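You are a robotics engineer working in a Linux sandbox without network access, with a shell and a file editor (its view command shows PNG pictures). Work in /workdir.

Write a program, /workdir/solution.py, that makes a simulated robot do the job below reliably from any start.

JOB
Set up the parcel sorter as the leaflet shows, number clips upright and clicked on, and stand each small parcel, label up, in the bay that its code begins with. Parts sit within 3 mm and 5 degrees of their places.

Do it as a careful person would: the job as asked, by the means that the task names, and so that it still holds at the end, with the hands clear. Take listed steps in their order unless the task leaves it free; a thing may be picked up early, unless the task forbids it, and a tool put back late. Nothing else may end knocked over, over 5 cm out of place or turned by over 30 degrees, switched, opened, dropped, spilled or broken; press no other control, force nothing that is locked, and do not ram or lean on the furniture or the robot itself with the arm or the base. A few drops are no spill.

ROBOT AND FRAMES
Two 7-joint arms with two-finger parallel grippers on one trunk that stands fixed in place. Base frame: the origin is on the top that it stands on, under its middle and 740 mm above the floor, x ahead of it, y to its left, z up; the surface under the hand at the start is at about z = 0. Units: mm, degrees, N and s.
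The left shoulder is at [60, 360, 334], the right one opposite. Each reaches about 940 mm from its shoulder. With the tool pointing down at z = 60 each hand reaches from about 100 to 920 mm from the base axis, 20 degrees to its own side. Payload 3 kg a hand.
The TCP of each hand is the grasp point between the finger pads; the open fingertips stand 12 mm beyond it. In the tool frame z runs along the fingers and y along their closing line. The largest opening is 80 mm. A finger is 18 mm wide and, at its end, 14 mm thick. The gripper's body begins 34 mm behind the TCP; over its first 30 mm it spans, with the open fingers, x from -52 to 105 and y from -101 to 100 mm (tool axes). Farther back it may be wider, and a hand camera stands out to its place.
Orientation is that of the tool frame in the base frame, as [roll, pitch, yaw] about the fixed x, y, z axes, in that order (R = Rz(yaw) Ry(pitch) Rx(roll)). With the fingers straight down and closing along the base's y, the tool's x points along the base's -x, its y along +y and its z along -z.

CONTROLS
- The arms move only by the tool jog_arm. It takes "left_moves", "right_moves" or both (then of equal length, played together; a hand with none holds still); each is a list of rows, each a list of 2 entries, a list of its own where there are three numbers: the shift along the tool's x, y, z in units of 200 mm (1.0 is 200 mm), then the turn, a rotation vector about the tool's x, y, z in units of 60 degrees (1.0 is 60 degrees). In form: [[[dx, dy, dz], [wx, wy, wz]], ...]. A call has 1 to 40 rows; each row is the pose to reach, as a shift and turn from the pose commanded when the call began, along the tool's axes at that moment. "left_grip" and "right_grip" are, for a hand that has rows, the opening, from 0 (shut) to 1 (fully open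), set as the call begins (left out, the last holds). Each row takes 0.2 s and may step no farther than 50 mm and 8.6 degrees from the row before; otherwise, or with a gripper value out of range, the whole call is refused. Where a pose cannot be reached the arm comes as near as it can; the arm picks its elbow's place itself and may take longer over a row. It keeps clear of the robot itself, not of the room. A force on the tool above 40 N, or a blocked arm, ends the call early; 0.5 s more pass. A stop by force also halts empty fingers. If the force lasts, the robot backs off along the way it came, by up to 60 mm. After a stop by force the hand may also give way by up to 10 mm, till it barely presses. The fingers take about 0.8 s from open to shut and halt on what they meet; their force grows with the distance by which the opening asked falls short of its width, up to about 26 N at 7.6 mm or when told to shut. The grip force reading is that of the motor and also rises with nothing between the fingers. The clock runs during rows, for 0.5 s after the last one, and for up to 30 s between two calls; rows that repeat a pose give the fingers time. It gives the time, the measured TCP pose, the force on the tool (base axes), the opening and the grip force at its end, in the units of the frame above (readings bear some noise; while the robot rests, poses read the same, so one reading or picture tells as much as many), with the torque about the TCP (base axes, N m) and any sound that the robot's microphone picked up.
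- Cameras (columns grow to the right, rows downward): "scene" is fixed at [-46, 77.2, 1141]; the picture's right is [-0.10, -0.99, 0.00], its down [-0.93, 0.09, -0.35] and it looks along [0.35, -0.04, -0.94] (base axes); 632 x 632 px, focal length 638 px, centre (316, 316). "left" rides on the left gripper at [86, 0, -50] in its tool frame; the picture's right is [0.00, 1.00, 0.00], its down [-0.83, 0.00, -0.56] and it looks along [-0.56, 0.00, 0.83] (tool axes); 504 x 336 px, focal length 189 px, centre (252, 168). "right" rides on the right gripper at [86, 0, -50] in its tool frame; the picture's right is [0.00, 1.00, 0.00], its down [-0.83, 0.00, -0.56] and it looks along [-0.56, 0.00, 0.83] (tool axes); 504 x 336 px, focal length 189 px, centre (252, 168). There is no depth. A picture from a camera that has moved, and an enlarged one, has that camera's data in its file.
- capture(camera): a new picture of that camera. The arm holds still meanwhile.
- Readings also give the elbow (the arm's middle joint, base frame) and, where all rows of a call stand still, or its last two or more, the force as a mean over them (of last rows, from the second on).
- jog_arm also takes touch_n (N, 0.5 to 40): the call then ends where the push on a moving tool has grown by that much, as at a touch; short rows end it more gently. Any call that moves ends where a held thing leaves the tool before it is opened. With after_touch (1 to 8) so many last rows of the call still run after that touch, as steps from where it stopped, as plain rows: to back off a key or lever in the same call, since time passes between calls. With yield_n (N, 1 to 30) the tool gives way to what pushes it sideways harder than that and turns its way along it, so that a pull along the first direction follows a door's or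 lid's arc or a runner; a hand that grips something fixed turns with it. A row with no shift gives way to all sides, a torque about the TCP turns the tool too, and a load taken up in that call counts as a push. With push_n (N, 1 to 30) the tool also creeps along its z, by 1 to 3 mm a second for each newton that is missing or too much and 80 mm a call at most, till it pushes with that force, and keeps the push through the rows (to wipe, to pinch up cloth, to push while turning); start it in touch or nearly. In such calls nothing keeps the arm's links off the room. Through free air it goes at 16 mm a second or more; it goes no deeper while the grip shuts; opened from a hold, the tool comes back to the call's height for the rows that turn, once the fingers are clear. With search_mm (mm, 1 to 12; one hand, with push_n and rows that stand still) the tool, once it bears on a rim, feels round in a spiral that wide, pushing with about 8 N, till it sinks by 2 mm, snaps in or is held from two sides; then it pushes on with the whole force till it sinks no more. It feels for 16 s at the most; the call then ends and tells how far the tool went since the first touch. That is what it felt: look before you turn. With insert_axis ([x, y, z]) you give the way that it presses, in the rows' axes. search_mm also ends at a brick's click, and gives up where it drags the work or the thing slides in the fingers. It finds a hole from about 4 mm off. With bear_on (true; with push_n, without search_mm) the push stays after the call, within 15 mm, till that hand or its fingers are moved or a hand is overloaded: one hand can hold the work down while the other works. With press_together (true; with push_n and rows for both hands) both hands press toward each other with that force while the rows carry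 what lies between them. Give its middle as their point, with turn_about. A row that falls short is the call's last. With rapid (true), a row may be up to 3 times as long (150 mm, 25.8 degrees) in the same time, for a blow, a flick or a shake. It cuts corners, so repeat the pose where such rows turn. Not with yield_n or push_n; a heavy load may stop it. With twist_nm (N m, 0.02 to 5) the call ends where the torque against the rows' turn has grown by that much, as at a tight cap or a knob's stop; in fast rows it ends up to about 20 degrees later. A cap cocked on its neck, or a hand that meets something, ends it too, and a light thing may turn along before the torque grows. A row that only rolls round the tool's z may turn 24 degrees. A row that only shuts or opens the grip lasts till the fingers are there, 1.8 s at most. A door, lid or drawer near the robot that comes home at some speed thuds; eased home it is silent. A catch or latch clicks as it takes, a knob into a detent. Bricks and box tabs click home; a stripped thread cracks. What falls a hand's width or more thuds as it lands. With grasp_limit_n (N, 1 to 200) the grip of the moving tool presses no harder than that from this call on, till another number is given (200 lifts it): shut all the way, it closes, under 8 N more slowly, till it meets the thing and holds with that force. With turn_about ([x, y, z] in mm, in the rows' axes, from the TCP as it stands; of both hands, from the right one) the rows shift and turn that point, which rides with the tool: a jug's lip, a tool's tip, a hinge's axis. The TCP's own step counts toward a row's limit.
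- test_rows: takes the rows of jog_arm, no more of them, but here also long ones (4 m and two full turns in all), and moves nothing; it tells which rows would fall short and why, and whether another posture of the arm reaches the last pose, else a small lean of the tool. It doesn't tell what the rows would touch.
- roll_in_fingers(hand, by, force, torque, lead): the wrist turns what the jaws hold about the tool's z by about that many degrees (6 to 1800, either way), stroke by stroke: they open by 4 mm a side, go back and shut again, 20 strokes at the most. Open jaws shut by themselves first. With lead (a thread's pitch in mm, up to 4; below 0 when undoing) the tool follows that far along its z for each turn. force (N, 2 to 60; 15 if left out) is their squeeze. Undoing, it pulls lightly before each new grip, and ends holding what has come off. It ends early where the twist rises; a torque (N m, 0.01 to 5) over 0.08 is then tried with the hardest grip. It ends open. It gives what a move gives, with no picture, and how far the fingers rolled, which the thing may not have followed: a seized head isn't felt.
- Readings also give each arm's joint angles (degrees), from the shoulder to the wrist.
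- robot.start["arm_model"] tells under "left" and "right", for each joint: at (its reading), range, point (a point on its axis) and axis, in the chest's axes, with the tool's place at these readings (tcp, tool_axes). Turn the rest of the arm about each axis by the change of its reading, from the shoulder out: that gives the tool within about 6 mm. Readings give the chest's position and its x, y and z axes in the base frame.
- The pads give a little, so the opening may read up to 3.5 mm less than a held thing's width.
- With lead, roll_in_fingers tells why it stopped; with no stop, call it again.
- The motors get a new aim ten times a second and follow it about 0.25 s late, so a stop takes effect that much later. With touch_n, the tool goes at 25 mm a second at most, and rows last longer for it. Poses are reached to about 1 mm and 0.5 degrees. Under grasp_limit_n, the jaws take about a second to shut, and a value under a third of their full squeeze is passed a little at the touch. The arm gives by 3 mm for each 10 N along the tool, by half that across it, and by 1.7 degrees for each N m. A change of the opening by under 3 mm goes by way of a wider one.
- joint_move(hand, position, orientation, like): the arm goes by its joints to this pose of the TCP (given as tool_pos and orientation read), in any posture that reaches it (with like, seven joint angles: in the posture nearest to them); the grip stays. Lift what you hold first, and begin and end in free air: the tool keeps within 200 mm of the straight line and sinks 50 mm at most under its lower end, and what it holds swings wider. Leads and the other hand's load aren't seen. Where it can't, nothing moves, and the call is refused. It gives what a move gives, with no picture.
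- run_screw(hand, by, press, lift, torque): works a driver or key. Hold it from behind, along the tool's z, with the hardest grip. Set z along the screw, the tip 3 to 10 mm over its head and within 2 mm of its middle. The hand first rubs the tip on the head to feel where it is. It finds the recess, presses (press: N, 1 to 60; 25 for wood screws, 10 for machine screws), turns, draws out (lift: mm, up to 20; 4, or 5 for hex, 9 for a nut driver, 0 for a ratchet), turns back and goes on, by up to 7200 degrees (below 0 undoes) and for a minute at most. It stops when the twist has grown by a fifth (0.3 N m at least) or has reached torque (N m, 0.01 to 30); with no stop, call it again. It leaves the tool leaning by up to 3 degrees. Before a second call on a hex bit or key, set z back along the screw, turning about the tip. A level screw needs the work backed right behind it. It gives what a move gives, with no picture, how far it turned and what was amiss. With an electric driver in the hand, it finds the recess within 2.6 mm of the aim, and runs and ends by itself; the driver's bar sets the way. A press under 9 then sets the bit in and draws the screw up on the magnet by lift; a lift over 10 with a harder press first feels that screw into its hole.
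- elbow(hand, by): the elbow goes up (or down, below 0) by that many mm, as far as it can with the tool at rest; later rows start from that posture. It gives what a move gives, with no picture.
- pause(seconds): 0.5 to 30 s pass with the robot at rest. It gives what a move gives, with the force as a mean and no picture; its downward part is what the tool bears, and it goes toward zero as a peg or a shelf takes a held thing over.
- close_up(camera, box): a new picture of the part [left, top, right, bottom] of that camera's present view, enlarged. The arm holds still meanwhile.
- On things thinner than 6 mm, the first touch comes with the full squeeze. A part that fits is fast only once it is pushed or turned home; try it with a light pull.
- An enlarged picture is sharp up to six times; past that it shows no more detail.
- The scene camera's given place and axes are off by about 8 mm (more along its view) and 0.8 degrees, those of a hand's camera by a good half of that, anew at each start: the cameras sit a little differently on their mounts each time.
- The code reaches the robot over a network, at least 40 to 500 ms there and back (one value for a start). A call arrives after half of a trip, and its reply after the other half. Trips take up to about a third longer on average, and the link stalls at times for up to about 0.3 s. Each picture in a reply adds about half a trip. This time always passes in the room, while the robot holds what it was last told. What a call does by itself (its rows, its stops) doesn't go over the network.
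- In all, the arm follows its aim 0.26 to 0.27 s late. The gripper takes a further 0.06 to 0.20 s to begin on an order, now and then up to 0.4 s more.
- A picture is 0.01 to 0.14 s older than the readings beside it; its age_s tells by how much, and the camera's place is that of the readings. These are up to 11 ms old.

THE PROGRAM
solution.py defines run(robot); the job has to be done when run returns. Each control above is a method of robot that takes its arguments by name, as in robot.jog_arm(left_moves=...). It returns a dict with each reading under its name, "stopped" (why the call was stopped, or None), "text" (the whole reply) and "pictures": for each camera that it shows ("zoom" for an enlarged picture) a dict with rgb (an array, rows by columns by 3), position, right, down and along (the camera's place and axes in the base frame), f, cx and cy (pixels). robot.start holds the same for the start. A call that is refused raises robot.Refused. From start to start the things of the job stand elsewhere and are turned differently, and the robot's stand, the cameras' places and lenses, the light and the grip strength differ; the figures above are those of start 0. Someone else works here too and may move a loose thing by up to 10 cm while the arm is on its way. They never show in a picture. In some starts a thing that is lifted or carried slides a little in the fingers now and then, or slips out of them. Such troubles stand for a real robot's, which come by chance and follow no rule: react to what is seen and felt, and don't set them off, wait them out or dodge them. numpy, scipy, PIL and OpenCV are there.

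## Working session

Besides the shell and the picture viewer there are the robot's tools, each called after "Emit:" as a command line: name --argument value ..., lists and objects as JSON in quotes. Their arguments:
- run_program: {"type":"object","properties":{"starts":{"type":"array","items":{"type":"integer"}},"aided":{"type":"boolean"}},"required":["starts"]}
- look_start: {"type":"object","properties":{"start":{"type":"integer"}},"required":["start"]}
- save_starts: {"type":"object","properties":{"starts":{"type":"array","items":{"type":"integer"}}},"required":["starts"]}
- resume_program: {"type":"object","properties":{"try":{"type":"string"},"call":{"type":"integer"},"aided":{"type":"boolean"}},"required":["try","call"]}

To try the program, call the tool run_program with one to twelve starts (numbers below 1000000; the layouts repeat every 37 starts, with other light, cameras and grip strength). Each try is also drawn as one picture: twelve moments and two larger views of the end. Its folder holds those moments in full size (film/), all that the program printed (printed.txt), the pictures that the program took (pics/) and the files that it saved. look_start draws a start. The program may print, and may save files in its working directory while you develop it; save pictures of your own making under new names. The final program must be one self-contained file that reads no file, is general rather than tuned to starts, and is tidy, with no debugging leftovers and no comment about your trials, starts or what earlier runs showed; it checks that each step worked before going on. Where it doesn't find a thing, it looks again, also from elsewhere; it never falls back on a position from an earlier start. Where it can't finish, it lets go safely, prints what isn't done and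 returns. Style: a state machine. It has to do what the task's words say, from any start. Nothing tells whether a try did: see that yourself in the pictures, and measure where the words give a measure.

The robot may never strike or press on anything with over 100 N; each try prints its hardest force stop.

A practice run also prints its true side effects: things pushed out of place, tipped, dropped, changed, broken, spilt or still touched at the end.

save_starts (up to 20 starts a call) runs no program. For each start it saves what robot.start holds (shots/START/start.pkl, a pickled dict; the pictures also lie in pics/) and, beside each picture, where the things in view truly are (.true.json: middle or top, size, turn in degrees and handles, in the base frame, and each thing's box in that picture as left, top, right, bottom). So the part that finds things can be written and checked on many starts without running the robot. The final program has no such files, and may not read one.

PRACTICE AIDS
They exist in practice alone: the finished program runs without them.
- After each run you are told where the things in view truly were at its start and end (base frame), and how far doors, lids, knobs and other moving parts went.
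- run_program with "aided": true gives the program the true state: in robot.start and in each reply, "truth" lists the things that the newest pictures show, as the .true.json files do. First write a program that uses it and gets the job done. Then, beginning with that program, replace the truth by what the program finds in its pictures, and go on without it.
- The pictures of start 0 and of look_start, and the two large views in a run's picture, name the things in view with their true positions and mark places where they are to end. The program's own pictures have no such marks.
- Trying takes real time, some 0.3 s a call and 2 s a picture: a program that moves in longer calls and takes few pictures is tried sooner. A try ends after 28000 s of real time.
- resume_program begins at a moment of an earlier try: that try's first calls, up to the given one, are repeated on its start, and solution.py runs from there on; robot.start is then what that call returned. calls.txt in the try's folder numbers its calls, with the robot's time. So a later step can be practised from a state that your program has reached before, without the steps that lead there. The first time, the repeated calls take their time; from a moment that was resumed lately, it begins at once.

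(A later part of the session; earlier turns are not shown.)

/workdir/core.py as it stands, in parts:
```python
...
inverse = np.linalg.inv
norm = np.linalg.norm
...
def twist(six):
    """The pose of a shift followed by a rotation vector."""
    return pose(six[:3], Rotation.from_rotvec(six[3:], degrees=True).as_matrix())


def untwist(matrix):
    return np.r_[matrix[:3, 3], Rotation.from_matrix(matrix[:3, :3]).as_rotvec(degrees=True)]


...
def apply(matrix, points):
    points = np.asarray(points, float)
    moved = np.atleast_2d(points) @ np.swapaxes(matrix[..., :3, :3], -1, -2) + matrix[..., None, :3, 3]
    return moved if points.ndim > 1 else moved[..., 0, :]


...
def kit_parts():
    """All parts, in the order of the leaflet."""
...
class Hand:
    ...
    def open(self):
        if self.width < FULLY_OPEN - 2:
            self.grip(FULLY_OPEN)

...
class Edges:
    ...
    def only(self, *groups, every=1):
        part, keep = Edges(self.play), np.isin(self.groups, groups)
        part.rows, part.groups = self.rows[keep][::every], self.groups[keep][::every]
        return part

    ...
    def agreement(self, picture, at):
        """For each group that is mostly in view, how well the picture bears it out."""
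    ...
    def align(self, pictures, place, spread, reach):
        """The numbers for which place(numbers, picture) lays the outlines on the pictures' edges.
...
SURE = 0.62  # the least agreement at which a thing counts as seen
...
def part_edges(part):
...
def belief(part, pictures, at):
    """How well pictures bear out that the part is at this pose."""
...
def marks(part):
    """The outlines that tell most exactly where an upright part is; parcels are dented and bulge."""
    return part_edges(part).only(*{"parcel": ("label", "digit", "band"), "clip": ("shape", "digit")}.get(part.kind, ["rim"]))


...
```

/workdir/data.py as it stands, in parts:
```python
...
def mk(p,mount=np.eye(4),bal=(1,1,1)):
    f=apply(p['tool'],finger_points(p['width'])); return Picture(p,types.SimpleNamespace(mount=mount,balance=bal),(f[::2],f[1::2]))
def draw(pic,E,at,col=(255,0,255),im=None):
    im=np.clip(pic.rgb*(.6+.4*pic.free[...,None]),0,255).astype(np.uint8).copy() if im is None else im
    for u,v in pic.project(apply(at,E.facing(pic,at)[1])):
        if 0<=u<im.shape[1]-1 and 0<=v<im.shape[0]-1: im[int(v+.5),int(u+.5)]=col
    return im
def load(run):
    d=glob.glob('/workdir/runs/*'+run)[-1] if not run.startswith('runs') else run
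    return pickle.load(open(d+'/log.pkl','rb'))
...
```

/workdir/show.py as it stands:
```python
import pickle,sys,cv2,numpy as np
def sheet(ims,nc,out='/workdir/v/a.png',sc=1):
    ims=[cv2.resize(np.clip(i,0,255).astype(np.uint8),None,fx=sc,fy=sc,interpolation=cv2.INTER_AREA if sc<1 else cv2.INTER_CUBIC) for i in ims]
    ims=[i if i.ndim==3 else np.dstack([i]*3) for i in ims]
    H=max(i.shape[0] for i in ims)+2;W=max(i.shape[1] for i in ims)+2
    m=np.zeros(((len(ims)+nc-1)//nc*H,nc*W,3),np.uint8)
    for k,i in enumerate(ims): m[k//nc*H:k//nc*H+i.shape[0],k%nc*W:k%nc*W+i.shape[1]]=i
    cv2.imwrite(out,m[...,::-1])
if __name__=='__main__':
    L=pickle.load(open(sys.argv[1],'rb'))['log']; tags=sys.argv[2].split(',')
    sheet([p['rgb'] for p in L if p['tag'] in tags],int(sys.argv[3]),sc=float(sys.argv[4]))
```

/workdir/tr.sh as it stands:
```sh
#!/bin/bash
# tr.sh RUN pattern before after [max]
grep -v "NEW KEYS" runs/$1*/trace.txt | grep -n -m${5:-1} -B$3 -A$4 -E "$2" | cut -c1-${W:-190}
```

Emit:
run_program --starts '[156,160,159,161,162,163,164,165]' --aided true

```text
start 156: the program ran to its end; ended at 1075 s after 679 calls; force stops 0; side effects: none; picture: runs/041_start156/film.png
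truly, at the start (base frame, mm): short divider middle [296.0, 452.0, 22.0], turned 0.0 degrees; short divider middle [296.0, 414.0, 22.0], turned 0.0 degrees; short divider middle [296.0, 376.0, 22.0], turned 0.0 degrees; short divider middle [296.0, 338.0, 22.0], turned 0.0 degrees; long divider middle [466.0, 105.0, 22.0], turned -90.0 degrees; small parcel middle [386.0, -330.0, 31.0], turned 173.0 degrees; small parcel middle [484.0, -216.0, 36.0], turned 16.0 degrees; small parcel middle [151.0, -146.0, 28.0], turned 10.0 degrees; small parcel middle [266.0, -239.0, 34.0], turned 101.0 degrees; small parcel middle [378.0, -187.0, 29.0], turned -64.0 degrees; small parcel middle [203.0, -338.0, 38.0], turned 118.0 degrees; number clip middle [579.0, 414.0, 10.0], turned -62.0 degrees; number clip middle [437.0, 316.0, 10.0], turned -85.0 degrees; number clip middle [449.0, 372.0, 10.0], turned 112.0 degrees; number clip middle [99.0, 197.0, 10.0], turned -119.0 degrees; number clip middle [486.0, 444.0, 10.0], turned 50.0 degrees
truly, at the end (base frame, mm): short divider middle [311.0, -52.0, 24.0], turned 180.0 degrees; short divider middle [311.0, 53.0, 24.0], turned 0.0 degrees; short divider middle [311.0, 158.0, 24.0], turned 0.0 degrees; short divider middle [312.0, 263.0, 24.0], turned 0.0 degrees; long divider middle [311.0, 106.0, 24.0], turned -90.0 degrees; small parcel middle [348.0, 210.0, 37.0], turned -90.0 degrees; small parcel middle [347.0, 105.0, 42.0], turned -90.0 degrees; small parcel middle [347.0, 1.0, 34.0], turned -90.0 degrees; small parcel middle [276.0, 210.0, 40.0], turned -90.0 degrees; small parcel middle [275.0, 105.0, 35.0], turned -90.0 degrees; small parcel middle [275.0, 0.0, 44.0], turned -90.0 degrees; number clip middle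 [388.0, 238.0, 52.0], turned -90.0 degrees; number clip middle [388.0, 133.0, 52.0], turned -90.0 degrees; number clip middle [388.0, 28.0, 52.0], turned -90.0 degrees; number clip middle [234.0, 238.0, 52.0], turned -90.0 degrees; number clip middle [234.0, 133.0, 52.0], turned -90.0 degrees
calls 679 pics 122 t 1075.2

start 160: the program ran to its end; ended at 1408 s after 666 calls; force stops 0; side effects: none; picture: runs/041_start160/film.png
truly, at the start (base frame, mm): short divider middle [296.0, 452.0, 22.0], turned 0.0 degrees; short divider middle [296.0, 414.0, 22.0], turned 0.0 degrees; short divider middle [296.0, 376.0, 22.0], turned 0.0 degrees; short divider middle [296.0, 338.0, 22.0], turned 0.0 degrees; long divider middle [466.0, 105.0, 22.0], turned -90.0 degrees; small parcel middle [375.0, -145.0, 31.0], turned 165.0 degrees; small parcel middle [467.0, -263.0, 36.0], turned -117.0 degrees; small parcel middle [107.0, -131.0, 28.0], turned -164.0 degrees; small parcel middle [414.0, -431.0, 34.0], turned -57.0 degrees; small parcel middle [265.0, -158.0, 29.0], turned 63.0 degrees; number clip middle [459.0, 317.0, 10.0], turned 154.0 degrees; number clip middle [497.0, 551.0, 10.0], turned -104.0 degrees; number clip middle [416.0, 236.0, 10.0], turned -119.0 degrees; number clip middle [514.0, 364.0, 10.0], turned 17.0 degrees; sorter leaflet middle [607.0, 63.0, 133.0], turned -94.0 degrees; steel roller middle [371.0, 570.0, 24.0], turned 0.0 degrees
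truly, at the end (base frame, mm): short divider middle [311.0, -52.0, 24.0], turned -180.0 degrees; short divider middle [311.0, 53.0, 24.0], turned 0.0 degrees; short divider middle [311.0, 158.0, 24.0], turned 0.0 degrees; short divider middle [311.0, 263.0, 24.0], turned 0.0 degrees; long divider middle [311.0, 106.0, 24.0], turned -90.0 degrees; small parcel middle [347.0, 210.0, 37.0], turned -90.0 degrees; small parcel middle [348.0, 105.0, 42.0], turned -89.0 degrees; small parcel middle [346.0, 0.0, 34.0], turned -90.0 degrees; small parcel middle [275.0, 210.0, 40.0], turned -90.0 degrees; small parcel middle [274.0, 103.0, 35.0], turned -90.0 degrees; small parcel middle [275.0, -2.0, 44.0], turned -90.0 degrees; number clip middle [388.0, 238.0, 52.0], turned -89.0 degrees; number clip middle [388.0, 133.0, 52.0], turned -90.0 degrees; number clip middle [388.0, 28.0, 52.0], turned -90.0 degrees; number clip middle [234.0, 238.0, 52.0], turned -90.0 degrees; number clip middle [234.0, 133.0, 52.0], turned -90.0 degrees
calls 666 pics 109 t 1408.2

start 159: the program ran to its end; ended at 1224 s after 729 calls; force stops 0; side effects: none; picture: runs/041_start159/film.png
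truly, at the start (base frame, mm): short divider middle [296.0, 402.0, 22.0], turned 0.0 degrees; short divider middle [296.0, 364.0, 22.0], turned 0.0 degrees; short divider middle [296.0, 326.0, 22.0], turned 0.0 degrees; short divider middle [296.0, 288.0, 22.0], turned 0.0 degrees; long divider middle [466.0, 55.0, 22.0], turned -90.0 degrees; small parcel middle [254.0, -286.0, 31.0], turned 70.0 degrees; small parcel middle [349.0, -441.0, 36.0], turned 10.0 degrees; small parcel middle [286.0, -172.0, 28.0], turned 138.0 degrees; small parcel middle [451.0, -194.0, 34.0], turned -85.0 degrees; small parcel middle [415.0, -315.0, 29.0], turned 96.0 degrees; small parcel middle [215.0, -432.0, 38.0], turned -104.0 degrees; number clip middle [457.0, 394.0, 10.0], turned 104.0 degrees; number clip middle [429.0, 271.0, 10.0], turned -110.0 degrees; number clip middle [112.0, 106.0, 10.0], turned 148.0 degrees; number clip middle [534.0, 446.0, 10.0], turned -120.0 degrees; number clip middle [563.0, 295.0, 10.0], turned 119.0 degrees
truly, at the end (base frame, mm): short divider middle [312.0, -103.0, 24.0], turned 0.0 degrees; short divider middle [311.0, 2.0, 24.0], turned 0.0 degrees; short divider middle [311.0, 107.0, 24.0], turned 0.0 degrees; short divider middle [310.0, 212.0, 24.0], turned 0.0 degrees; long divider middle [311.0, 55.0, 24.0], turned -90.0 degrees; small parcel middle [347.0, 160.0, 37.0], turned -90.0 degrees; small parcel middle [347.0, 55.0, 42.0], turned -90.0 degrees; small parcel middle [347.0, -50.0, 34.0], turned -90.0 degrees; small parcel middle [275.0, 161.0, 40.0], turned -90.0 degrees; small parcel middle [275.0, 55.0, 35.0], turned -90.0 degrees; small parcel middle [275.0, -50.0, 44.0], turned -90.0 degrees; number clip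 middle [388.0, 188.0, 52.0], turned -90.0 degrees; number clip middle [388.0, 83.0, 52.0], turned -91.0 degrees; number clip middle [388.0, -22.0, 52.0], turned -90.0 degrees; number clip middle [234.0, 188.0, 52.0], turned -90.0 degrees; number clip middle [234.0, 83.0, 52.0], turned -90.0 degrees
calls 729 pics 128 t 1224.2

start 161: the program ran to its end; ended at 1064 s after 679 calls; force stops 0; side effects: none; picture: runs/041_start161/film.png
truly, at the start (base frame, mm): short divider middle [296.0, 202.0, 22.0], turned 0.0 degrees; short divider middle [296.0, 164.0, 22.0], turned 0.0 degrees; short divider middle [296.0, 126.0, 22.0], turned 0.0 degrees; short divider middle [296.0, 88.0, 22.0], turned 0.0 degrees; long divider middle [466.0, -145.0, 22.0], turned -90.0 degrees; small parcel middle [305.0, -584.0, 31.0], turned 117.0 degrees; small parcel middle [430.0, -392.0, 36.0], turned 105.0 degrees; small parcel middle [156.0, -564.0, 28.0], turned -83.0 degrees; small parcel middle [245.0, -418.0, 34.0], turned -97.0 degrees; small parcel middle [410.0, -572.0, 29.0], turned -117.0 degrees; small parcel middle [536.0, -440.0, 38.0], turned -4.0 degrees; number clip middle [476.0, 64.0, 10.0], turned -169.0 degrees; number clip middle [416.0, 142.0, 10.0], turned 104.0 degrees; number clip middle [127.0, 39.0, 10.0], turned 25.0 degrees; number clip middle [415.0, -154.0, 10.0], turned 27.0 degrees; number clip middle [121.0, 92.0, 10.0], turned 99.0 degrees
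truly, at the end (base frame, mm): short divider middle [311.0, -303.0, 24.0], turned 0.0 degrees; short divider middle [311.0, -198.0, 24.0], turned 0.0 degrees; short divider middle [311.0, -93.0, 24.0], turned 0.0 degrees; short divider middle [312.0, 12.0, 24.0], turned 0.0 degrees; long divider middle [312.0, -146.0, 24.0], turned -90.0 degrees; small parcel middle [347.0, -41.0, 37.0], turned -90.0 degrees; small parcel middle [347.0, -146.0, 42.0], turned -90.0 degrees; small parcel middle [346.0, -250.0, 34.0], turned -90.0 degrees; small parcel middle [275.0, -40.0, 40.0], turned -90.0 degrees; small parcel middle [275.0, -145.0, 35.0], turned -90.0 degrees; small parcel middle [276.0, -251.0, 44.0], turned -90.0 degrees; number clip middle [388.0, -12.0, 52.0], turned -90.0 degrees; number clip middle [388.0, -117.0, 52.0], turned -90.0 degrees; number clip middle [388.0, -222.0, 52.0], turned -90.0 degrees; number clip middle [234.0, -12.0, 52.0], turned -90.0 degrees; number clip middle [234.0, -117.0, 52.0], turned -90.0 degrees
Setback: clip 4 is not where it was.
Setback: clip 4 is not where it was.
calls 679 pics 136 t 1064.0

start 162: the program ran to its end; ended at 1376 s after 843 calls; force stops 0; side effects: none; picture: runs/041_start162/film.png
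truly, at the start (base frame, mm): short divider middle [296.0, 452.0, 22.0], turned 0.0 degrees; short divider middle [296.0, 414.0, 22.0], turned 0.0 degrees; short divider middle [296.0, 376.0, 22.0], turned 0.0 degrees; short divider middle [296.0, 338.0, 22.0], turned 0.0 degrees; long divider middle [466.0, 105.0, 22.0], turned -90.0 degrees; small parcel middle [210.0, -389.0, 31.0], turned -145.0 degrees; small parcel middle [507.0, -329.0, 36.0], turned -93.0 degrees; small parcel middle [143.0, 29.0, 28.0], turned 29.0 degrees; small parcel middle [510.0, -187.0, 34.0], turned 163.0 degrees; small parcel middle [365.0, -194.0, 29.0], turned 93.0 degrees; small parcel middle [97.0, -235.0, 38.0], turned 153.0 degrees; number clip middle [586.0, 423.0, 10.0], turned 82.0 degrees; number clip middle [520.0, 357.0, 10.0], turned -155.0 degrees; number clip middle [76.0, 156.0, 10.0], turned -97.0 degrees; number clip middle [458.0, 491.0, 10.0], turned 148.0 degrees; number clip middle [414.0, 319.0, 10.0], turned 99.0 degrees
truly, at the end (base frame, mm): short divider middle [311.0, -53.0, 24.0], turned -180.0 degrees; short divider middle [311.0, 52.0, 24.0], turned 0.0 degrees; short divider middle [310.0, 157.0, 24.0], turned 0.0 degrees; short divider middle [310.0, 262.0, 24.0], turned 0.0 degrees; long divider middle [310.0, 105.0, 24.0], turned -90.0 degrees; small parcel middle [348.0, 210.0, 37.0], turned -90.0 degrees; small parcel middle [348.0, 106.0, 42.0], turned -90.0 degrees; small parcel middle [346.0, 0.0, 34.0], turned -90.0 degrees; small parcel middle [275.0, 211.0, 40.0], turned -90.0 degrees; small parcel middle [275.0, 106.0, 35.0], turned -90.0 degrees; small parcel middle [276.0, -1.0, 44.0], turned -90.0 degrees; number clip middle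 [388.0, 238.0, 52.0], turned -90.0 degrees; number clip middle [388.0, 133.0, 52.0], turned -90.0 degrees; number clip middle [388.0, 28.0, 52.0], turned -90.0 degrees; number clip middle [234.0, 238.0, 52.0], turned -90.0 degrees; number clip middle [234.0, 133.0, 52.0], turned -90.0 degrees
Setback: clip 3 does not go into its place.
Setback: clip 6 slipped out of the fingers.
Setback: parcel 6 slipped out of the fingers.
calls 843 pics 133 t 1376.2

start 163: the program ran to its end; ended at 1025 s after 649 calls; force stops 0; side effects: none; picture: runs/041_start163/film.png
truly, at the start (base frame, mm): short divider middle [296.0, 302.0, 22.0], turned 0.0 degrees; short divider middle [296.0, 264.0, 22.0], turned 0.0 degrees; short divider middle [296.0, 226.0, 22.0], turned 0.0 degrees; short divider middle [296.0, 188.0, 22.0], turned 0.0 degrees; long divider middle [466.0, -45.0, 22.0], turned -90.0 degrees; small parcel middle [237.0, -497.0, 31.0], turned 78.0 degrees; small parcel middle [416.0, -412.0, 36.0], turned 3.0 degrees; small parcel middle [230.0, -303.0, 28.0], turned 62.0 degrees; small parcel middle [578.0, -264.0, 34.0], turned 45.0 degrees; small parcel middle [356.0, -298.0, 29.0], turned -74.0 degrees; small parcel middle [140.0, -155.0, 38.0], turned 50.0 degrees; number clip middle [404.0, 212.0, 10.0], turned 178.0 degrees; number clip middle [379.0, 149.0, 10.0], turned 171.0 degrees; number clip middle [176.0, -17.0, 10.0], turned 114.0 degrees; number clip middle [416.0, 361.0, 10.0], turned 106.0 degrees; number clip middle [587.0, 323.0, 10.0], turned -56.0 degrees
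truly, at the end (base frame, mm): short divider middle [310.0, -202.0, 24.0], turned 0.0 degrees; short divider middle [311.0, -97.0, 24.0], turned 0.0 degrees; short divider middle [311.0, 8.0, 24.0], turned 0.0 degrees; short divider middle [311.0, 113.0, 24.0], turned 0.0 degrees; long divider middle [311.0, -45.0, 24.0], turned -90.0 degrees; small parcel middle [347.0, 61.0, 37.0], turned -90.0 degrees; small parcel middle [348.0, -45.0, 42.0], turned -90.0 degrees; small parcel middle [346.0, -150.0, 34.0], turned -90.0 degrees; small parcel middle [275.0, 60.0, 40.0], turned -90.0 degrees; small parcel middle [275.0, -45.0, 35.0], turned -90.0 degrees; small parcel middle [275.0, -151.0, 44.0], turned -90.0 degrees; number clip middle [388.0, 88.0, 52.0], turned -90.0 degrees; number clip middle [388.0, -17.0, 52.0], turned -90.0 degrees; number clip middle [388.0, -122.0, 52.0], turned -90.0 degrees; number clip middle [234.0, 88.0, 52.0], turned -90.0 degrees; number clip middle [234.0, -17.0, 52.0], turned -90.0 degrees
Setback: clip 4 slipped out of the fingers.
Setback: clip 4 may have come loose.
calls 649 pics 113 t 1024.9

start 164: the program ran to its end; ended at 1501 s after 783 calls; force stops 0; side effects: none; picture: runs/041_start164/film.png
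truly, at the start (base frame, mm): short divider middle [296.0, 352.0, 22.0], turned 0.0 degrees; short divider middle [296.0, 314.0, 22.0], turned 0.0 degrees; short divider middle [296.0, 276.0, 22.0], turned 0.0 degrees; short divider middle [296.0, 238.0, 22.0], turned 0.0 degrees; long divider middle [466.0, 5.0, 22.0], turned -90.0 degrees; small parcel middle [423.0, -437.0, 31.0], turned -30.0 degrees; small parcel middle [540.0, -376.0, 36.0], turned -149.0 degrees; small parcel middle [137.0, -199.0, 28.0], turned 21.0 degrees; small parcel middle [465.0, -271.0, 34.0], turned 23.0 degrees; small parcel middle [359.0, -266.0, 29.0], turned -107.0 degrees; small parcel middle [216.0, -375.0, 38.0], turned 110.0 degrees; number clip middle [572.0, 411.0, 10.0], turned -174.0 degrees; number clip middle [440.0, 243.0, 10.0], turned 38.0 degrees; number clip middle [178.0, 10.0, 10.0], turned 134.0 degrees; number clip middle [587.0, 310.0, 10.0], turned 59.0 degrees; number clip middle [522.0, 364.0, 10.0], turned -155.0 degrees
truly, at the end (base frame, mm): short divider middle [311.0, -152.0, 24.0], turned 0.0 degrees; short divider middle [311.0, -47.0, 24.0], turned 0.0 degrees; short divider middle [310.0, 58.0, 24.0], turned 0.0 degrees; short divider middle [311.0, 163.0, 24.0], turned 0.0 degrees; long divider middle [311.0, 6.0, 24.0], turned -90.0 degrees; small parcel middle [347.0, 110.0, 37.0], turned -90.0 degrees; small parcel middle [348.0, 6.0, 42.0], turned -90.0 degrees; small parcel middle [346.0, -100.0, 34.0], turned -90.0 degrees; small parcel middle [275.0, 110.0, 40.0], turned -90.0 degrees; small parcel middle [274.0, 6.0, 35.0], turned -90.0 degrees; small parcel middle [274.0, -100.0, 44.0], turned -90.0 degrees; number clip middle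 [388.0, 138.0, 52.0], turned -90.0 degrees; number clip middle [388.0, 33.0, 52.0], turned -90.0 degrees; number clip middle [388.0, -72.0, 52.0], turned -90.0 degrees; number clip middle [234.0, 138.0, 52.0], turned -90.0 degrees; number clip middle [234.0, 33.0, 52.0], turned -90.0 degrees
Setback: clip 5 slipped out of the fingers.
Setback: clip 1 may have come loose.
Setback: clip 1 may have come loose.
Setback: parcel 5 slipped out of the fingers.
calls 783 pics 130 t 1500.8

start 165: the program ran to its end; ended at 1865 s after 1102 calls; force stops 0; side effects: none; picture: runs/041_start165/film.png
truly, at the start (base frame, mm): short divider middle [296.0, 502.0, 22.0], turned 0.0 degrees; short divider middle [296.0, 464.0, 22.0], turned 0.0 degrees; short divider middle [296.0, 426.0, 22.0], turned 0.0 degrees; short divider middle [296.0, 388.0, 22.0], turned 0.0 degrees; long divider middle [466.0, 155.0, 22.0], turned -90.0 degrees; small parcel middle [318.0, -245.0, 31.0], turned -156.0 degrees; small parcel middle [185.0, -77.0, 36.0], turned -122.0 degrees; small parcel middle [110.0, 133.0, 28.0], turned -69.0 degrees; small parcel middle [471.0, -118.0, 34.0], turned 56.0 degrees; small parcel middle [204.0, -269.0, 29.0], turned -167.0 degrees; small parcel middle [94.0, -159.0, 38.0], turned -94.0 degrees; number clip middle [452.0, 556.0, 10.0], turned 64.0 degrees; number clip middle [506.0, 554.0, 10.0], turned -22.0 degrees; number clip middle [445.0, 360.0, 10.0], turned -15.0 degrees; number clip middle [413.0, 244.0, 10.0], turned 138.0 degrees; number clip middle [182.0, 264.0, 10.0], turned 74.0 degrees
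truly, at the end (base frame, mm): short divider middle [312.0, -2.0, 24.0], turned 0.0 degrees; short divider middle [311.0, 103.0, 24.0], turned 0.0 degrees; short divider middle [311.0, 208.0, 24.0], turned 0.0 degrees; short divider middle [311.0, 313.0, 24.0], turned 0.0 degrees; long divider middle [311.0, 156.0, 24.0], turned -90.0 degrees; small parcel middle [348.0, 260.0, 37.0], turned -90.0 degrees; small parcel middle [348.0, 155.0, 42.0], turned -90.0 degrees; small parcel middle [346.0, 51.0, 34.0], turned -90.0 degrees; small parcel middle [276.0, 259.0, 40.0], turned -90.0 degrees; small parcel middle [275.0, 156.0, 35.0], turned -90.0 degrees; small parcel middle [275.0, -125.0, 44.0], turned 89.0 degrees; number clip middle [388.0, 288.0, 52.0], turned -90.0 degrees; number clip middle [388.0, 183.0, 52.0], turned -90.0 degrees; number clip middle [388.0, 78.0, 52.0], turned -90.0 degrees; number clip middle [440.0, 85.0, 14.0], turned -86.0 degrees; number clip middle [234.0, 183.0, 52.0], turned -90.0 degrees
Setback: clip 4 slipped out of the fingers.
Setback: clip 4 slipped out of the fingers.
Setback: clip 4 slipped out of the fingers.
Setback: clip 4 is not to be seen.
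Setback: clip 4 is not to be seen.
Setback: parcel 1 does not sit as it should.
Setback: parcel 5 slipped out of the fingers.
Setback: parcel 6 slipped out of the fingers.
Setback: parcel 6 is not where it was.
Setback: parcel 6 is not to be seen.
Setback: parcel 6 is not where it was.
Setback: parcel 6 is not where it was.
Setback: parcel 6 is not to be seen.
Not done: clip 4.
Not done: parcel 6.
calls 1102 pics 351 t 1865.2
```

```bash
cd /workdir; W=170 ./tr.sh 041_start164 " pop" 9 3 2; echo; W=170 ./tr.sh 041_start163 " pop" 7 2 1
```

```text
559-  #432 t802 jog_a l [388.6 137.8 103. ] w 27.5 F [-0.1  0.   0.5] M [4 1 4]    
560-  #433 t804 jog_a l [388.6 138.6  73.5] w 27.5 F [-0.5 -0.2  0. ] M [-3 -1 -4] {'touch_n': 3}   
561-  #434 t806 jog_a l [388.4 138.7  71.5] w 27.5 F [-0.8 -0.8 -0.3] M [ 0 -3 -2]    
562-  #435 t807 jog_a l [388.2 138.6  67.9] w 27.5 F [ 0.3 -0.3  0.4] M [ 0  0 -2]    
563-  #436 t809 jog_a l [387.9 138.6  66.4] w 27.5 F [ 1.2 -0.4 -0.7] M [-3 -2 -1]    
564-  #437 t811 jog_a l [387.9 138.3  61.9] w 27.5 F [-0.4  0.1 -0.2] M [1 0 0] {'touch_n': 20}   
565-  #438 t812 jog_a l [388.  138.1  59.2] w 27.5 F [ 0.7 -0.4  0.5] M [0 2 3] {'touch_n': 20}  snap 
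566-  #439 t814 jog_a l [388.  138.1  59.2] w 27.5 F [-2.6  1.5 11.2] M [5 5 5] {'touch_n': 20}   
567-  #440 t815 jog_a l [388.1 138.1  59.2] w 27.5 F [-1.6  1.5  7.6] M [-3  3  9]    
568:  #441 t817 jog_a l [387.9 138.2  59. ] w 36.3 F [ 0.8 -0.2  0. ] M [ 1  0 -2] {'left_grip': 0.45}  pop 
569-  #442 t818 jog_a l [388.2 138.3  60. ] w 36.3 F [ 0.3  0.7 -0.2] M [ 0 -1  0]    
570-  #443 t820 jog_a l [387.  138.8 101.6] w 36.3 F [ 0.2 -0.2  0.5] M [-1  0 -1]    
571-  #444 t822 jog_a l [387.  138.7 101.4] w 79.9 F [0.6 0.4 0.2] M [2 0 2] {'left_grip': 1.0}   
--
595-  #456 t838 jog_a l [388.1 137.9 103. ] w 27.5 F [ 0.9 -0.5 -0.4] M [ 3 -2 -1]    
596-  #457 t841 jog_a l [387.8 137.9  72. ] w 27.5 F [-0.3 -0.2  0. ] M [-4 -2 -1] {'touch_n': 3}   
597-  #458 t842 jog_a l [387.7 138.2  69.8] w 27.5 F [ 0.8 -0.1  0.3] M [ 3 -2 -1]    
598-  #459 t844 jog_a l [387.5 138.2  66.7] w 27.5 F [ 0.2 -0.5  0.3] M [ 2 -1 -1]    
599-  #460 t846 jog_a l [387.9 137.9  64.3] w 27.5 F [-0.2  0.4 -0.7] M [0 1 0]    
600-  #461 t847 jog_a l [388.1 137.7  61.2] w 27.5 F [-0.9  0.3  0.8] M [ 1  2 -1] {'touch_n': 20}   
601-  #462 t849 jog_a l [387.6 137.9  58.4] w 27.5 F [-0.1 -0.1 -0.5] M [3 2 1] {'touch_n': 20}   
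602-  #463 t850 jog_a l [387.6 137.9  57.1] w 27.5 F [-2.2  2.2  8.9] M [  2   6 -18] {'touch_n': 20}  snap 
603-  #464 t851 jog_a l [387.6 137.9  57.1] w 27.5 F [-2.5  2.   8.8] M [  1   4 -15]    
604:  #465 t854 jog_a l [387.6 138.   56.9] w 36.6 F [ 0.9  0.2 -0.6] M [-3 -1 -2] {'left_grip': 0.45}  pop 
605-  #466 t855 jog_a l [388.3 138.2  58.5] w 36.6 F [ 0.8 -0.4  0.6] M [ 2 -1 -2]    
606-  #467 t857 jog_a l [386.6 138.1  99.3] w 36.6 F [-0.4  0.3 -0.4] M [4 0 0]    
607-  #468 t858 jog_a l [386.6 137.9  99.3] w 79.6 F [0.4 0.1 0.3] M [ 2  3 -2] {'left_grip': 1.0}   

452-  #342 t519 jog_a r [233.7  88.6  70.9] w 27.4 F [ 1.2  0.9 -0.4] M [-2  2  2]    
453-  #343 t521 jog_a r [233.7  88.5  68.5] w 27.4 F [ 0.1 -0.4  0. ] M [ 1 -3  0]    
454-  #344 t522 jog_a r [234.   88.3  65.9] w 27.4 F [ 1.2 -0.2 -0.5] M [-3 -4 -1]    
455-  #345 t523 jog_a r [234.   88.4  63.5] w 27.4 F [ 2.4 -2.4  1.1] M [-2 -6  4] {'touch_n': 20}   
456-  #346 t524 jog_a r [234.1  88.4  60. ] w 27.4 F [ 0.8 -1.   2.2] M [-6  2  3] {'touch_n': 20}   
457-  #347 t526 jog_a r [234.3  88.   59.4] w 27.4 F [ 2.  -4.7  8.1] M [-5  3 13] {'touch_n': 20}  snap 
458-  #348 t527 jog_a r [234.3  88.   59.4] w 27.4 F [ 1.5 -4.2  7.9] M [-3 -2  5]    
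459:  #349 t529 jog_a r [234.2  88.   59.2] w 36.3 F [0.1 0.8 0.4] M [ 4 -2 -2] {'right_grip': 0.45}  pop 
460-  #350 t530 jog_a r [233.3  88.6  60.1] w 36.3 F [0.4 0.1 0.8] M [ 0 -1  0]    
461-  #351 t531 jog_a r [233.3  88.5 100.4] w 36.3 F [-0.8 -0.8 -0.2] M [-2 -2  3]    
```

```bash
cd /workdir; grep -E "^(plan|held_pose|PRINT)|truth" runs/041_start162/trace.txt | grep -B12 -A2 -m1 "does not go" | cut -c1-230
```

```text
held_pose right P[-0.3  0.9 16.9][-155.1    0.1   89.6] -> P[-1.3  1.3 17.5][-154.7    0.1   89.8] cpu0.1
    truth number clip [392.0, 28.0, 62.0] -90.0 3 err [-8.6 -1.5 -3.1] TRUE slide [ 4.8 -0.1 -5.3] seen [-1.2  0.5  0.6  0.   0.4  0.2]
held_pose right P[-0.3  0.9 16.9][-155.1    0.1   89.6] -> P[-1.3  1.2 17.3][-154.7    0.    89.9] cpu0.1
    truth number clip [393.0, 27.0, 62.0] -90.0 4 err [-8.5 -1.5 -3.5] TRUE slide [ 4.5 -0.3 -5.9] seen [-1.2  0.4  0.4  0.   0.4  0.2]
held_pose right P[-0.3  0.9 16.9][-155.1    0.1   89.6] -> P[-1.6  0.9 17.7][-154.9   -0.2   89.9] cpu0.1
    truth number clip [394.0, 30.0, 62.0] -90.0 4 err [-9.1 -1.5 -3.3] TRUE slide [ 4.9 -0.6 -5.5] seen [-1.4  0.1  0.9  0.2  0.2  0.2]
held_pose right P[-0.3  0.9 16.9][-155.1    0.1   89.6] -> P[-1.6  1.1 17.3][-155.     0.2   89.7] cpu0.1
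    truth number clip [396.0, 29.0, 61.0] -90.0 6 err [-8.6 -0.6 -3.1] TRUE slide [ 4.6  0.6 -5.6] seen [-1.3  0.2  0.4 -0.1  0.1  0.1]
held_pose right P[-0.3  0.9 16.9][-155.1    0.1   89.6] -> P[-1.8  1.  17.2][-155.     0.1   89.8] cpu0.1
    truth number clip [389.0, 28.0, 64.0] -90.0 6 err [-7.8 -1.5 -3.4] TRUE slide [ 3.5 -0.5 -5.6] seen [-1.6  0.2  0.3 -0.1  0.1  0.2]
held_pose right P[-0.3  0.9 16.9][-155.1    0.1   89.6] -> P[-1.7  0.9 17.4][-155.1    0.1   89.8] cpu0.1
    truth number clip [393.0, 28.0, 62.0] -90.0 6 err [-8.5 -1.  -3.6] TRUE slide [ 4.1 -0.1 -5.9] seen [-1.4  0.   0.5 -0.   0.   0.1]
PRINT Setback: clip 3 does not go into its place.
held_pose right P[-0.3  0.9 16.9][-155.1    0.1   89.6] -> P[ 5.5 -0.1 11.9][-157.5   -0.5   89.9] cpu0.0
    truth number clip [75.0, 157.0, 93.0] -96.0 4 err [-0.1 -0.2  0.1] TRUE slide [ 5.3 -0.2 -4.4] seen [ 6.5 -0.7 -4.9  0.5 -2.4  0.3]
```

```bash
cd /workdir; awk '/^plan clip 3/{c++} c>=1' runs/041_start162/trace.txt | grep -n -v "pic" | sed -n '1p;9,34p' | cut -c1-215; cat > t.py <<'E'
import re,glob,numpy as np
num=lambda s:np.array([float(x) for x in re.findall(r'-?\d+\.?\d*',s)])
R=[]
for f in sorted(glob.glob('runs/0[234]*/trace.txt')):
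    if f[5:8] in('032','033','034','035','036','037','038','039','040'): continue
    L=open(f).read().split('\n')
    for i,l in enumerate(L):
        if ' snap' in l:
            for j in range(i+1,i+6):
                if '_grip' in L[j]:
                    F=num(L[j-1].split(' F ')[1].split(']')[0]); M=num(L[j-1].split(' M ')[1].split(']')[0])
                    R.append((f[5:8],np.hypot(*F[:2]),F[2],np.linalg.norm(M),any('pop' in x for x in L[i:j]),any('pop' in x for x in L[j:j+3]))); break
for new in (0,1):
    A=np.array([r[1:] for r in R if (r[0]=='041')==new],float); print('new' if new else 'old',len(A),'early',A[:,3].sum(),'open',A[:,4].sum(),'side pct',np.percentile(A[:,0],(25,50,75,90)),'Fz',np.percentile(A[:,1],(10,50,90))); print(A[(A[:,3]+A[:,4])>0].round(1))
E
python t.py
```

```text
2:  #330 t555 joint l [464.3 451.4 299.7] w 79.6 F [0.4 0.6 0.9] M [-2  0 -3]    [-12 -21   0 146   0  55  17]
11:  #337 t570 jog_a r [ 76.4 155.8  22.1] w 45.4 F [-0.2 -0.2 -1. ] M [ 3  3 -1] {'touch_n': 5}   
12:  #338 t571 jog_a r [ 76.3 155.8  22.1] w 27.3 F [-0.1  0.5 -0.4] M [-2  0  1] {'right_grip': 0.0}   
14:held_pose right P[ 5.  0. 11.][-154.9    0.    90. ] -> P[ 4.5 -0.1 11.5][-155.9    0.3   89.6] cpu0.1
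15:    truth number clip [76.0, 156.0, 10.0] -97.0 0 err [-0.5 -0.  -0.2] TRUE slide [-0.2 -0.1  0.1] seen [-0.4 -0.1  0.4 -0.3 -1.  -0.4]
16:  #340 t574 jog_a r [ 76.2 154.8 104.8] w 27.3 F [-0.4  0.1  0.6] M [1 0 2]    
18:  #341 t576 joint r [ 75.8 154.8 150.1] w 27.3 F [ 0.1 -0.3 -0.3] M [-2 -2  0]    [  38   17   45  134   22   36 -109]
19:  #342 t578 joint r [388.2  28.  150.1] w 27.3 F [-0.4  0.3 -0.7] M [1 1 0]    [  37   18    8  122   17   59 -146]
20:  #343 t579 joint r [388.3  28.3 108.7] w 27.3 F [-0.4  0.1 -0.5] M [-1 -2  2]    [  39   23    6  122   18   55 -148]
22:held_pose right P[ 4.5 -0.1 11.5][-155.9    0.3   89.6] -> P[-0.3  0.9 16.9][-155.1    0.1   89.6] cpu0.0
23:    truth number clip [388.0, 28.0, 96.0] -90.0 0 err [-7.  -0.6 -2.5] TRUE slide [0.  0.3 0.6] seen [-4.9  1.   5.4  0.2  0.7 -0. ]
24:  #345 t580 jog_a r [394.3  28.4 108.6] w 27.3 F [ 0.1 -0.2 -0.9] M [1 1 3]    
25:  #346 t582 jog_a r [394.7  28.3  81.5] w 27.3 F [ 0.  -0.4 -0.6] M [2 3 4] {'touch_n': 3}   
26:  #347 t583 jog_a r [394.8  27.7  78.7] w 27.3 F [ 0.7 -0.4  0. ] M [-1 -2  1]    
27:  #348 t584 jog_a r [394.8  27.7  76.7] w 27.3 F [ 0.1  0.2 -0.1] M [ 0  0 -2]    
28:  #349 t586 jog_a r [393.9  27.6  74.8] w 27.3 F [ 0.9 -1.4 -0.4] M [ 1  2 -1]    
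29:  #350 t587 jog_a r [394.   28.3  74. ] w 27.3 F [-1.5 -0.2  5.8] M [1 2 0] {'touch_n': 20}   
30:  #351 t588 jog_a r [395.4  29.2  73.5] w 27.3 F [-3.6 -3.2 16.4] M [-12  21   0] {'touch_n': 20}   
31:  #352 t590 jog_a r [396.9  29.6  73.3] w 27.3 F [-1.9 -3.5 22.3] M [-15  23  -2] {'touch_n': 20}   
32:  #353 t591 jog_a r [395.   27.9  73.7] w 27.3 F [-1.  -0.8  0.9] M [ 1 -2  1]    
34:held_pose right P[-0.3  0.9 16.9][-155.1    0.1   89.6] -> P[-1.5  0.9 17.3][-154.9    0.    89.8] cpu0.1
35:    truth number clip [395.0, 28.0, 62.0] -90.0 2 err [-8.9 -1.  -3.3] TRUE slide [ 4.8 -0.1 -5.8] seen [-1.3  0.1  0.5  0.   0.2  0.2]
36:  #355 t592 jog_a r [395.7  27.9  80.4] w 27.3 F [ 0.4 -0.5  0.4] M [-2  0  4]    
37:  #356 t593 jog_a r [395.7  27.9  78.4] w 27.3 F [-0.4 -0.4 -0.1] M [-2 -1  0]    
38:  #357 t594 jog_a r [395.6  28.   76.1] w 27.3 F [0.5 0.8 0.3] M [-2  2 -1]    
39:  #358 t596 jog_a r [396.   28.1  73.7] w 27.3 F [-0.1  0.8 -0.6] M [-2  1 -1]    
40:  #359 t597 jog_a r [396.4  28.4  73.4] w 27.3 F [-1.4 -0.7  9. ] M [-2  9  2] {'touch_n': 20}   
old 98 early 2.0 open 3.0 side pct [1.32188118 2.07710403 3.60970594 4.42522357] Fz [0.24 3.1  4.3 ]
[[ 3.2  0.3 11.2  0.   1. ]
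 [ 1.2  3.1 11.2  0.   1. ]
 [ 3.2 -0.8  7.1  1.   0. ]
 [ 3.8  2.8  7.2  1.   0. ]
 [ 1.5  3.6  7.5  0.   1. ]]
new 50 early 0.0 open 3.0 side pct [2.17079088 2.79013697 3.45170969 4.47449027] Fz [6.06 7.4  9.59]
[[ 4.5  7.9  6.2  0.   1. ]
 [ 2.2  7.6  9.9  0.   1. ]
 [ 3.2  8.8 15.6  0.   1. ]]
```

```bash
cd /workdir; cat > t.py <<'E'
from data import *
S=pickle.load(open('pairs2.pkl','rb'))[:318]
for d in sorted(glob.glob('runs/041*')):
    D=load(d); P=D['pics']; last=None
    for i,q in enumerate(P):
        if q['part']!='None' and 'divider' not in q['part']:
            if last is not None and P[last]['part']==q['part']: S.append((d,last,i,q['part'],P[last],q))
            else: last=i
        else: last=None
pickle.dump(S,open('pairs2.pkl','wb'))
E
python t.py; cat > t2.py <<'E'
from data import *
S=pickle.load(open('pairs2.pkl','rb'))
parts={str(p):p for p in kit_parts()}
def P(q):
    q=dict(q); q['rgb']=cv2.imdecode(q['rgb'],1); p=mk(q,q['mount'],q['balance']); p.q=q; return p
def hp(E,part,p,expected):
    tool=p.q['tool']
    for reach in (4,10):
        place=lambda six,_=None: tool@twist(six)@expected
        at=place(E.align([p],place,(reach,.7,reach,1,reach*(2 if part.kind=='parcel' else .25),1),reach))
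        if belief(part,[p],at)>SURE: return inverse(tool)@at,True
    return expected,False
def true(q,near):
    t=min((t for t in q['truth'] if 'centre' in t),key=lambda t:norm(t['centre']-(q['tool']@near)[:3,3]))
    return apply(inverse(q['tool']),t['centre']),t
R={}
def shift(E,p,f):
    place=lambda six,_=None: p.q['tool']@twist(six)@f
    F=E.only('digit','label'); six=F.align([p],place,(.01,.7,3,.01,.01,.01),2.5)
    return six[2],F.agreement(p,place(six)).get('digit',0)
for d,a,b,n,qa,qb in S:
    part=parts[n]; A,B=P(qa),P(qb); ta,_=true(qa,qa['held']); tb,t=true(qb,qa['held'])
    if norm(tb-ta)>15: continue
    E=marks(part)
    f,ok1=hp(E,part,A,qa['held']); z0,a0=shift(E,A,f); z,ag=shift(E,B,f)
    R.setdefault(part.kind,[]).append((abs(z),abs(z-z0),ag))
    if (abs(z)>1.15 or ag<.6 or np.abs(tb-ta).max()>1.6) and b-a<3:
        s,ok2=hp(E,part,B,f)
        print(d[5:8],d[-3:],a,b,n,'z %.1f (%.1f) ag %.2f (%.2f)'%(z,z0,ag,a0),'true',(tb-ta)[[0,2]].round(1),t.get('tilt'),'seen',(s[:3,3]-f[:3,3])[[0,2]].round(1),'%.1f'%untwist(s@inverse(f))[4],int(ok1),int(ok2))
for k,v in R.items(): print(k,len(v),np.percentile(v,(5,50,90),axis=0))
E
python t2.py
```

```text
031 150 70 71 clip 5 z -1.2 (0.0) ag 0.89 (0.88) true [-0.1 -0.1] 0 seen [-0.9 -0.6] 0.2 1 1
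031 151 58 59 clip 4 z 0.4 (-0.0) ag 0.30 (0.88) true [-0.2  2.6] 0 seen [-0.1  3.3] 1.1 1 1
031 151 92 93 parcel 3 z 1.6 (-0.0) ag 0.18 (1.00) true [2.7 4. ] 4 seen [2.3 3.9] 4.1 1 1
031 155 45 46 clip 2 z -0.3 (0.2) ag 0.45 (0.53) true [-1.4  0.1] 0 seen [0. 0.] -0.0 0 0
031 160 56 57 clip 3 z 0.0 (0.0) ag 0.00 (0.00) true [0.2 0.2] 0 seen [-4.6  4.5] 0.6 1 1
021 111 100 101 parcel 5 z -2.2 (0.0) ag 0.01 (1.00) true [0.  6.6] 0 seen [-1.   6.8] -0.4 1 1
021 113 100 101 parcel 4 z 0.4 (-0.0) ag 1.00 (1.00) true [-0.1  1. ] 0 seen [-0.   0.4] 0.0 1 1
021 113 104 105 parcel 3 z 0.0 (0.0) ag 0.00 (0.00) true [-0.  0.] 0 seen [ 0. -0.] -0.0 1 1
024 129 113 114 clip 5 z -0.9 (-0.8) ag 0.56 (0.58) true [-0.1 -0.1] 0 seen [0. 0.] -0.0 0 0
024 142 51 52 clip 1 z 1.2 (1.2) ag 0.51 (0.39) true [-0.4  0. ] 0 seen [0. 0.] 0.0 0 0
024 146 72 73 clip 5 z 0.7 (0.7) ag 0.53 (0.53) true [ 0.3 -0.2] 0 seen [0. 0.] -0.0 0 0
024 146 84 85 clip 5 z 1.0 (0.5) ag 0.52 (0.55) true [ 0.1 -0.1] 0 seen [0. 0.] 0.0 0 0
041 159 74 75 parcel 2 z 0.0 (0.0) ag 0.00 (0.00) true [-0.4 -0.5] 0 seen [0. 0.] -0.0 0 0
041 159 97 98 parcel 6 z -0.5 (0.1) ag 0.00 (0.00) true [-0.9 -0.5] 0 seen [0. 0.] -0.0 0 0
041 160 50 51 clip 3 z 0.4 (-0.0) ag 0.58 (0.81) true [ 0.3 -0.5] 0 seen [0. 0.] 0.0 1 0
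041 161 46 47 clip 2 z 1.5 (-0.1) ag 0.79 (0.75) true [0.2 1.7] 0 seen [1. 1.] 0.2 1 1
041 161 58 59 clip 4 z -1.6 (-0.6) ag 0.47 (0.45) true [ 0.  -0.6] 0 seen [0. 0.] -0.0 0 0
041 162 43 44 clip 1 z 2.8 (-0.0) ag 0.94 (0.93) true [0.  2.6] 0 seen [0.4 2.6] 0.1 1 1
041 162 47 48 clip 2 z 2.5 (0.0) ag 0.88 (0.89) true [0.1 2.3] 0 seen [-0.3  2.6] -0.0 1 1
041 162 51 52 clip 3 z 0.0 (0.0) ag 0.00 (0.00) true [0.2 0.6] 0 seen [-4.7  5.3] 0.7 1 1
041 162 51 53 clip 3 z 0.0 (0.0) ag 0.00 (0.00) true [ 0.3 -0.6] 2 seen [-5.3  5.2] 0.7 1 1
041 162 78 79 clip 5 z 2.4 (-0.1) ag 0.92 (0.92) true [-0.7  1.2] 0 seen [0.6 2. ] -0.3 1 1
041 163 94 95 parcel 5 z 2.6 (-0.1) ag 1.00 (1.00) true [-0.2  2.9] 0 seen [-0.2  2.8] 0.1 1 1
041 164 88 89 parcel 1 z 0.1 (-0.0) ag 0.15 (0.99) true [0.3 5.7] 0 seen [-0.1  6.3] 0.0 1 1
041 164 96 97 parcel 3 z 4.0 (0.0) ag 1.00 (1.00) true [-1.6  5.3] 1 seen [-1.7  4.5] -1.5 1 1
041 165 53 54 clip 5 z -0.2 (0.1) ag 0.35 (0.02) true [-0.3  0.1] 0 seen [0. 0.] -0.0 0 0
clip 193 [[0.   0.   0.  ]
 [0.25 0.24 0.91]
 [0.91 0.9  0.97]]
parcel 217 [[0.02 0.02 0.77]
 [0.26 0.27 1.  ]
 [0.78 0.77 1.  ]]
```

View /workdir/runs/041_start165/film.png

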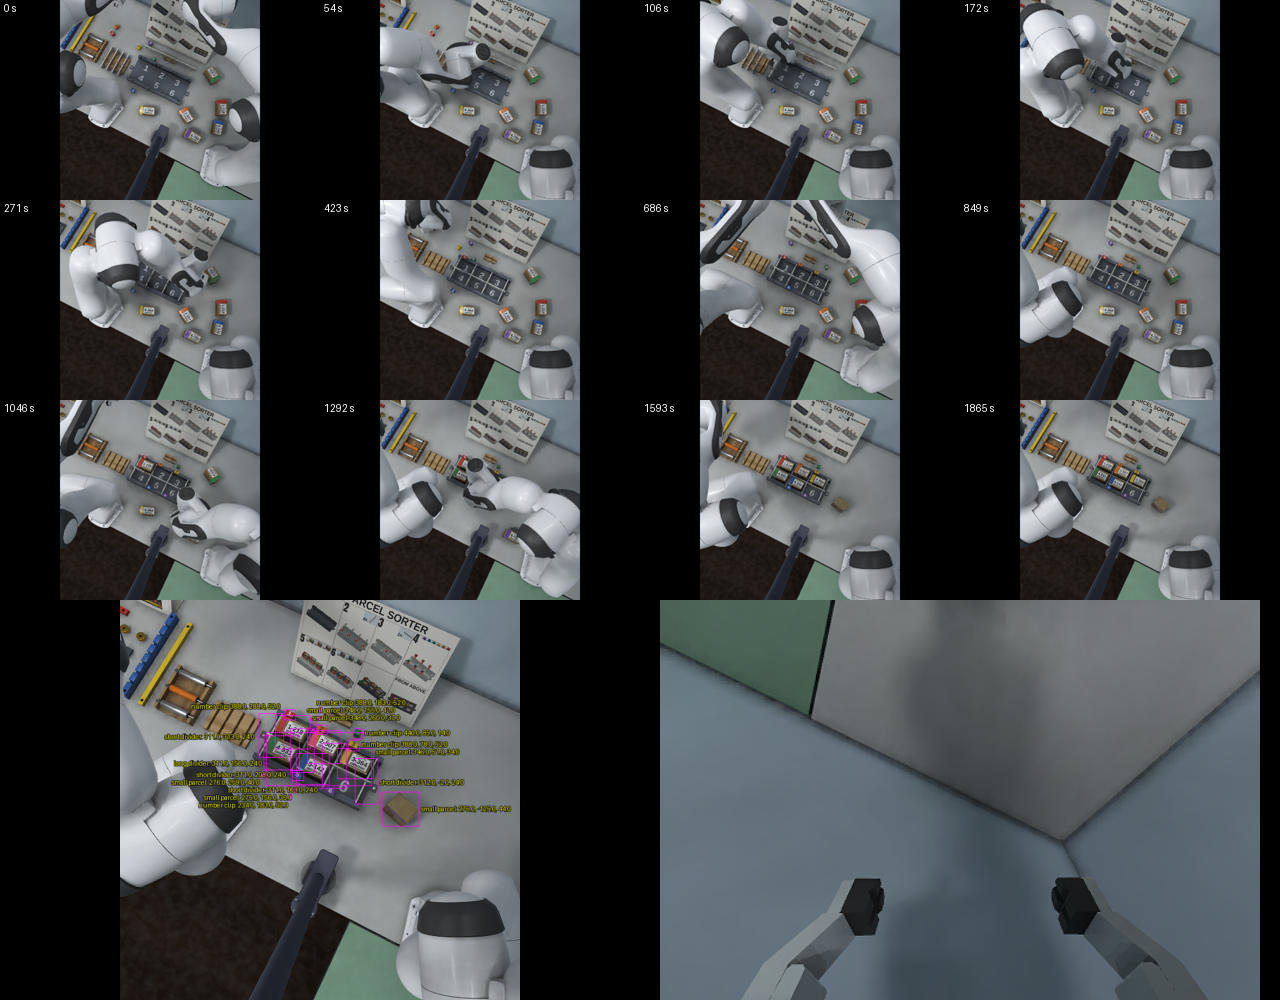

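```bash
cd /workdir; cat > t.py <<'E'
exec(open('t2.py').read().split('R={}')[0])
from show import sheet
ims=[]
for d,a,b,n,qa,qb in S:
    if (d[-3:],a,b) in (('162',51,52),('160',56,57),('161',58,59),('165',53,54)):
        part=parts[n]; A,B=P(qa),P(qb); E=marks(part); f,ok1=hp(E,part,A,qa['held']); s,ok2=hp(E,part,B,f)
        ims+=[draw(A,E,A.q['tool']@f),draw(B,E,B.q['tool']@s)]; print(part_edges(part).agreement(A,A.q['tool']@f),part_edges(part).agreement(B,B.q['tool']@f),part_edges(part).agreement(B,B.q['tool']@s))
sheet(ims,4,sc=.8)
E
python t.py | sed 's/np.str_//g;s/np.float..//g'
```

```text
{('shape'): (0.9206729549611701)} {('shape'): (0.670698861730156)} {('shape'): (0.7195429049257719)}
{('digit'): (0.2672955144963521), ('shape'): (0.030326813017009305)} {('digit'): (0.3462313941721168), ('shape'): (0.19991553858331587)} {('digit'): (0.3462313941721168), ('shape'): (0.19991553858331587)}
{('shape'): (0.9160270967648655)} {('shape'): (0.6347929872301026)} {('shape'): (0.8076378735626475)}
{('digit'): (0.018029681068436568), ('shape'): (0.025626736333122388)} {('digit'): (0.4204532356799446), ('shape'): (0.8109251557618122)} {('digit'): (0.4204532356799446), ('shape'): (0.8109251557618122)}
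```

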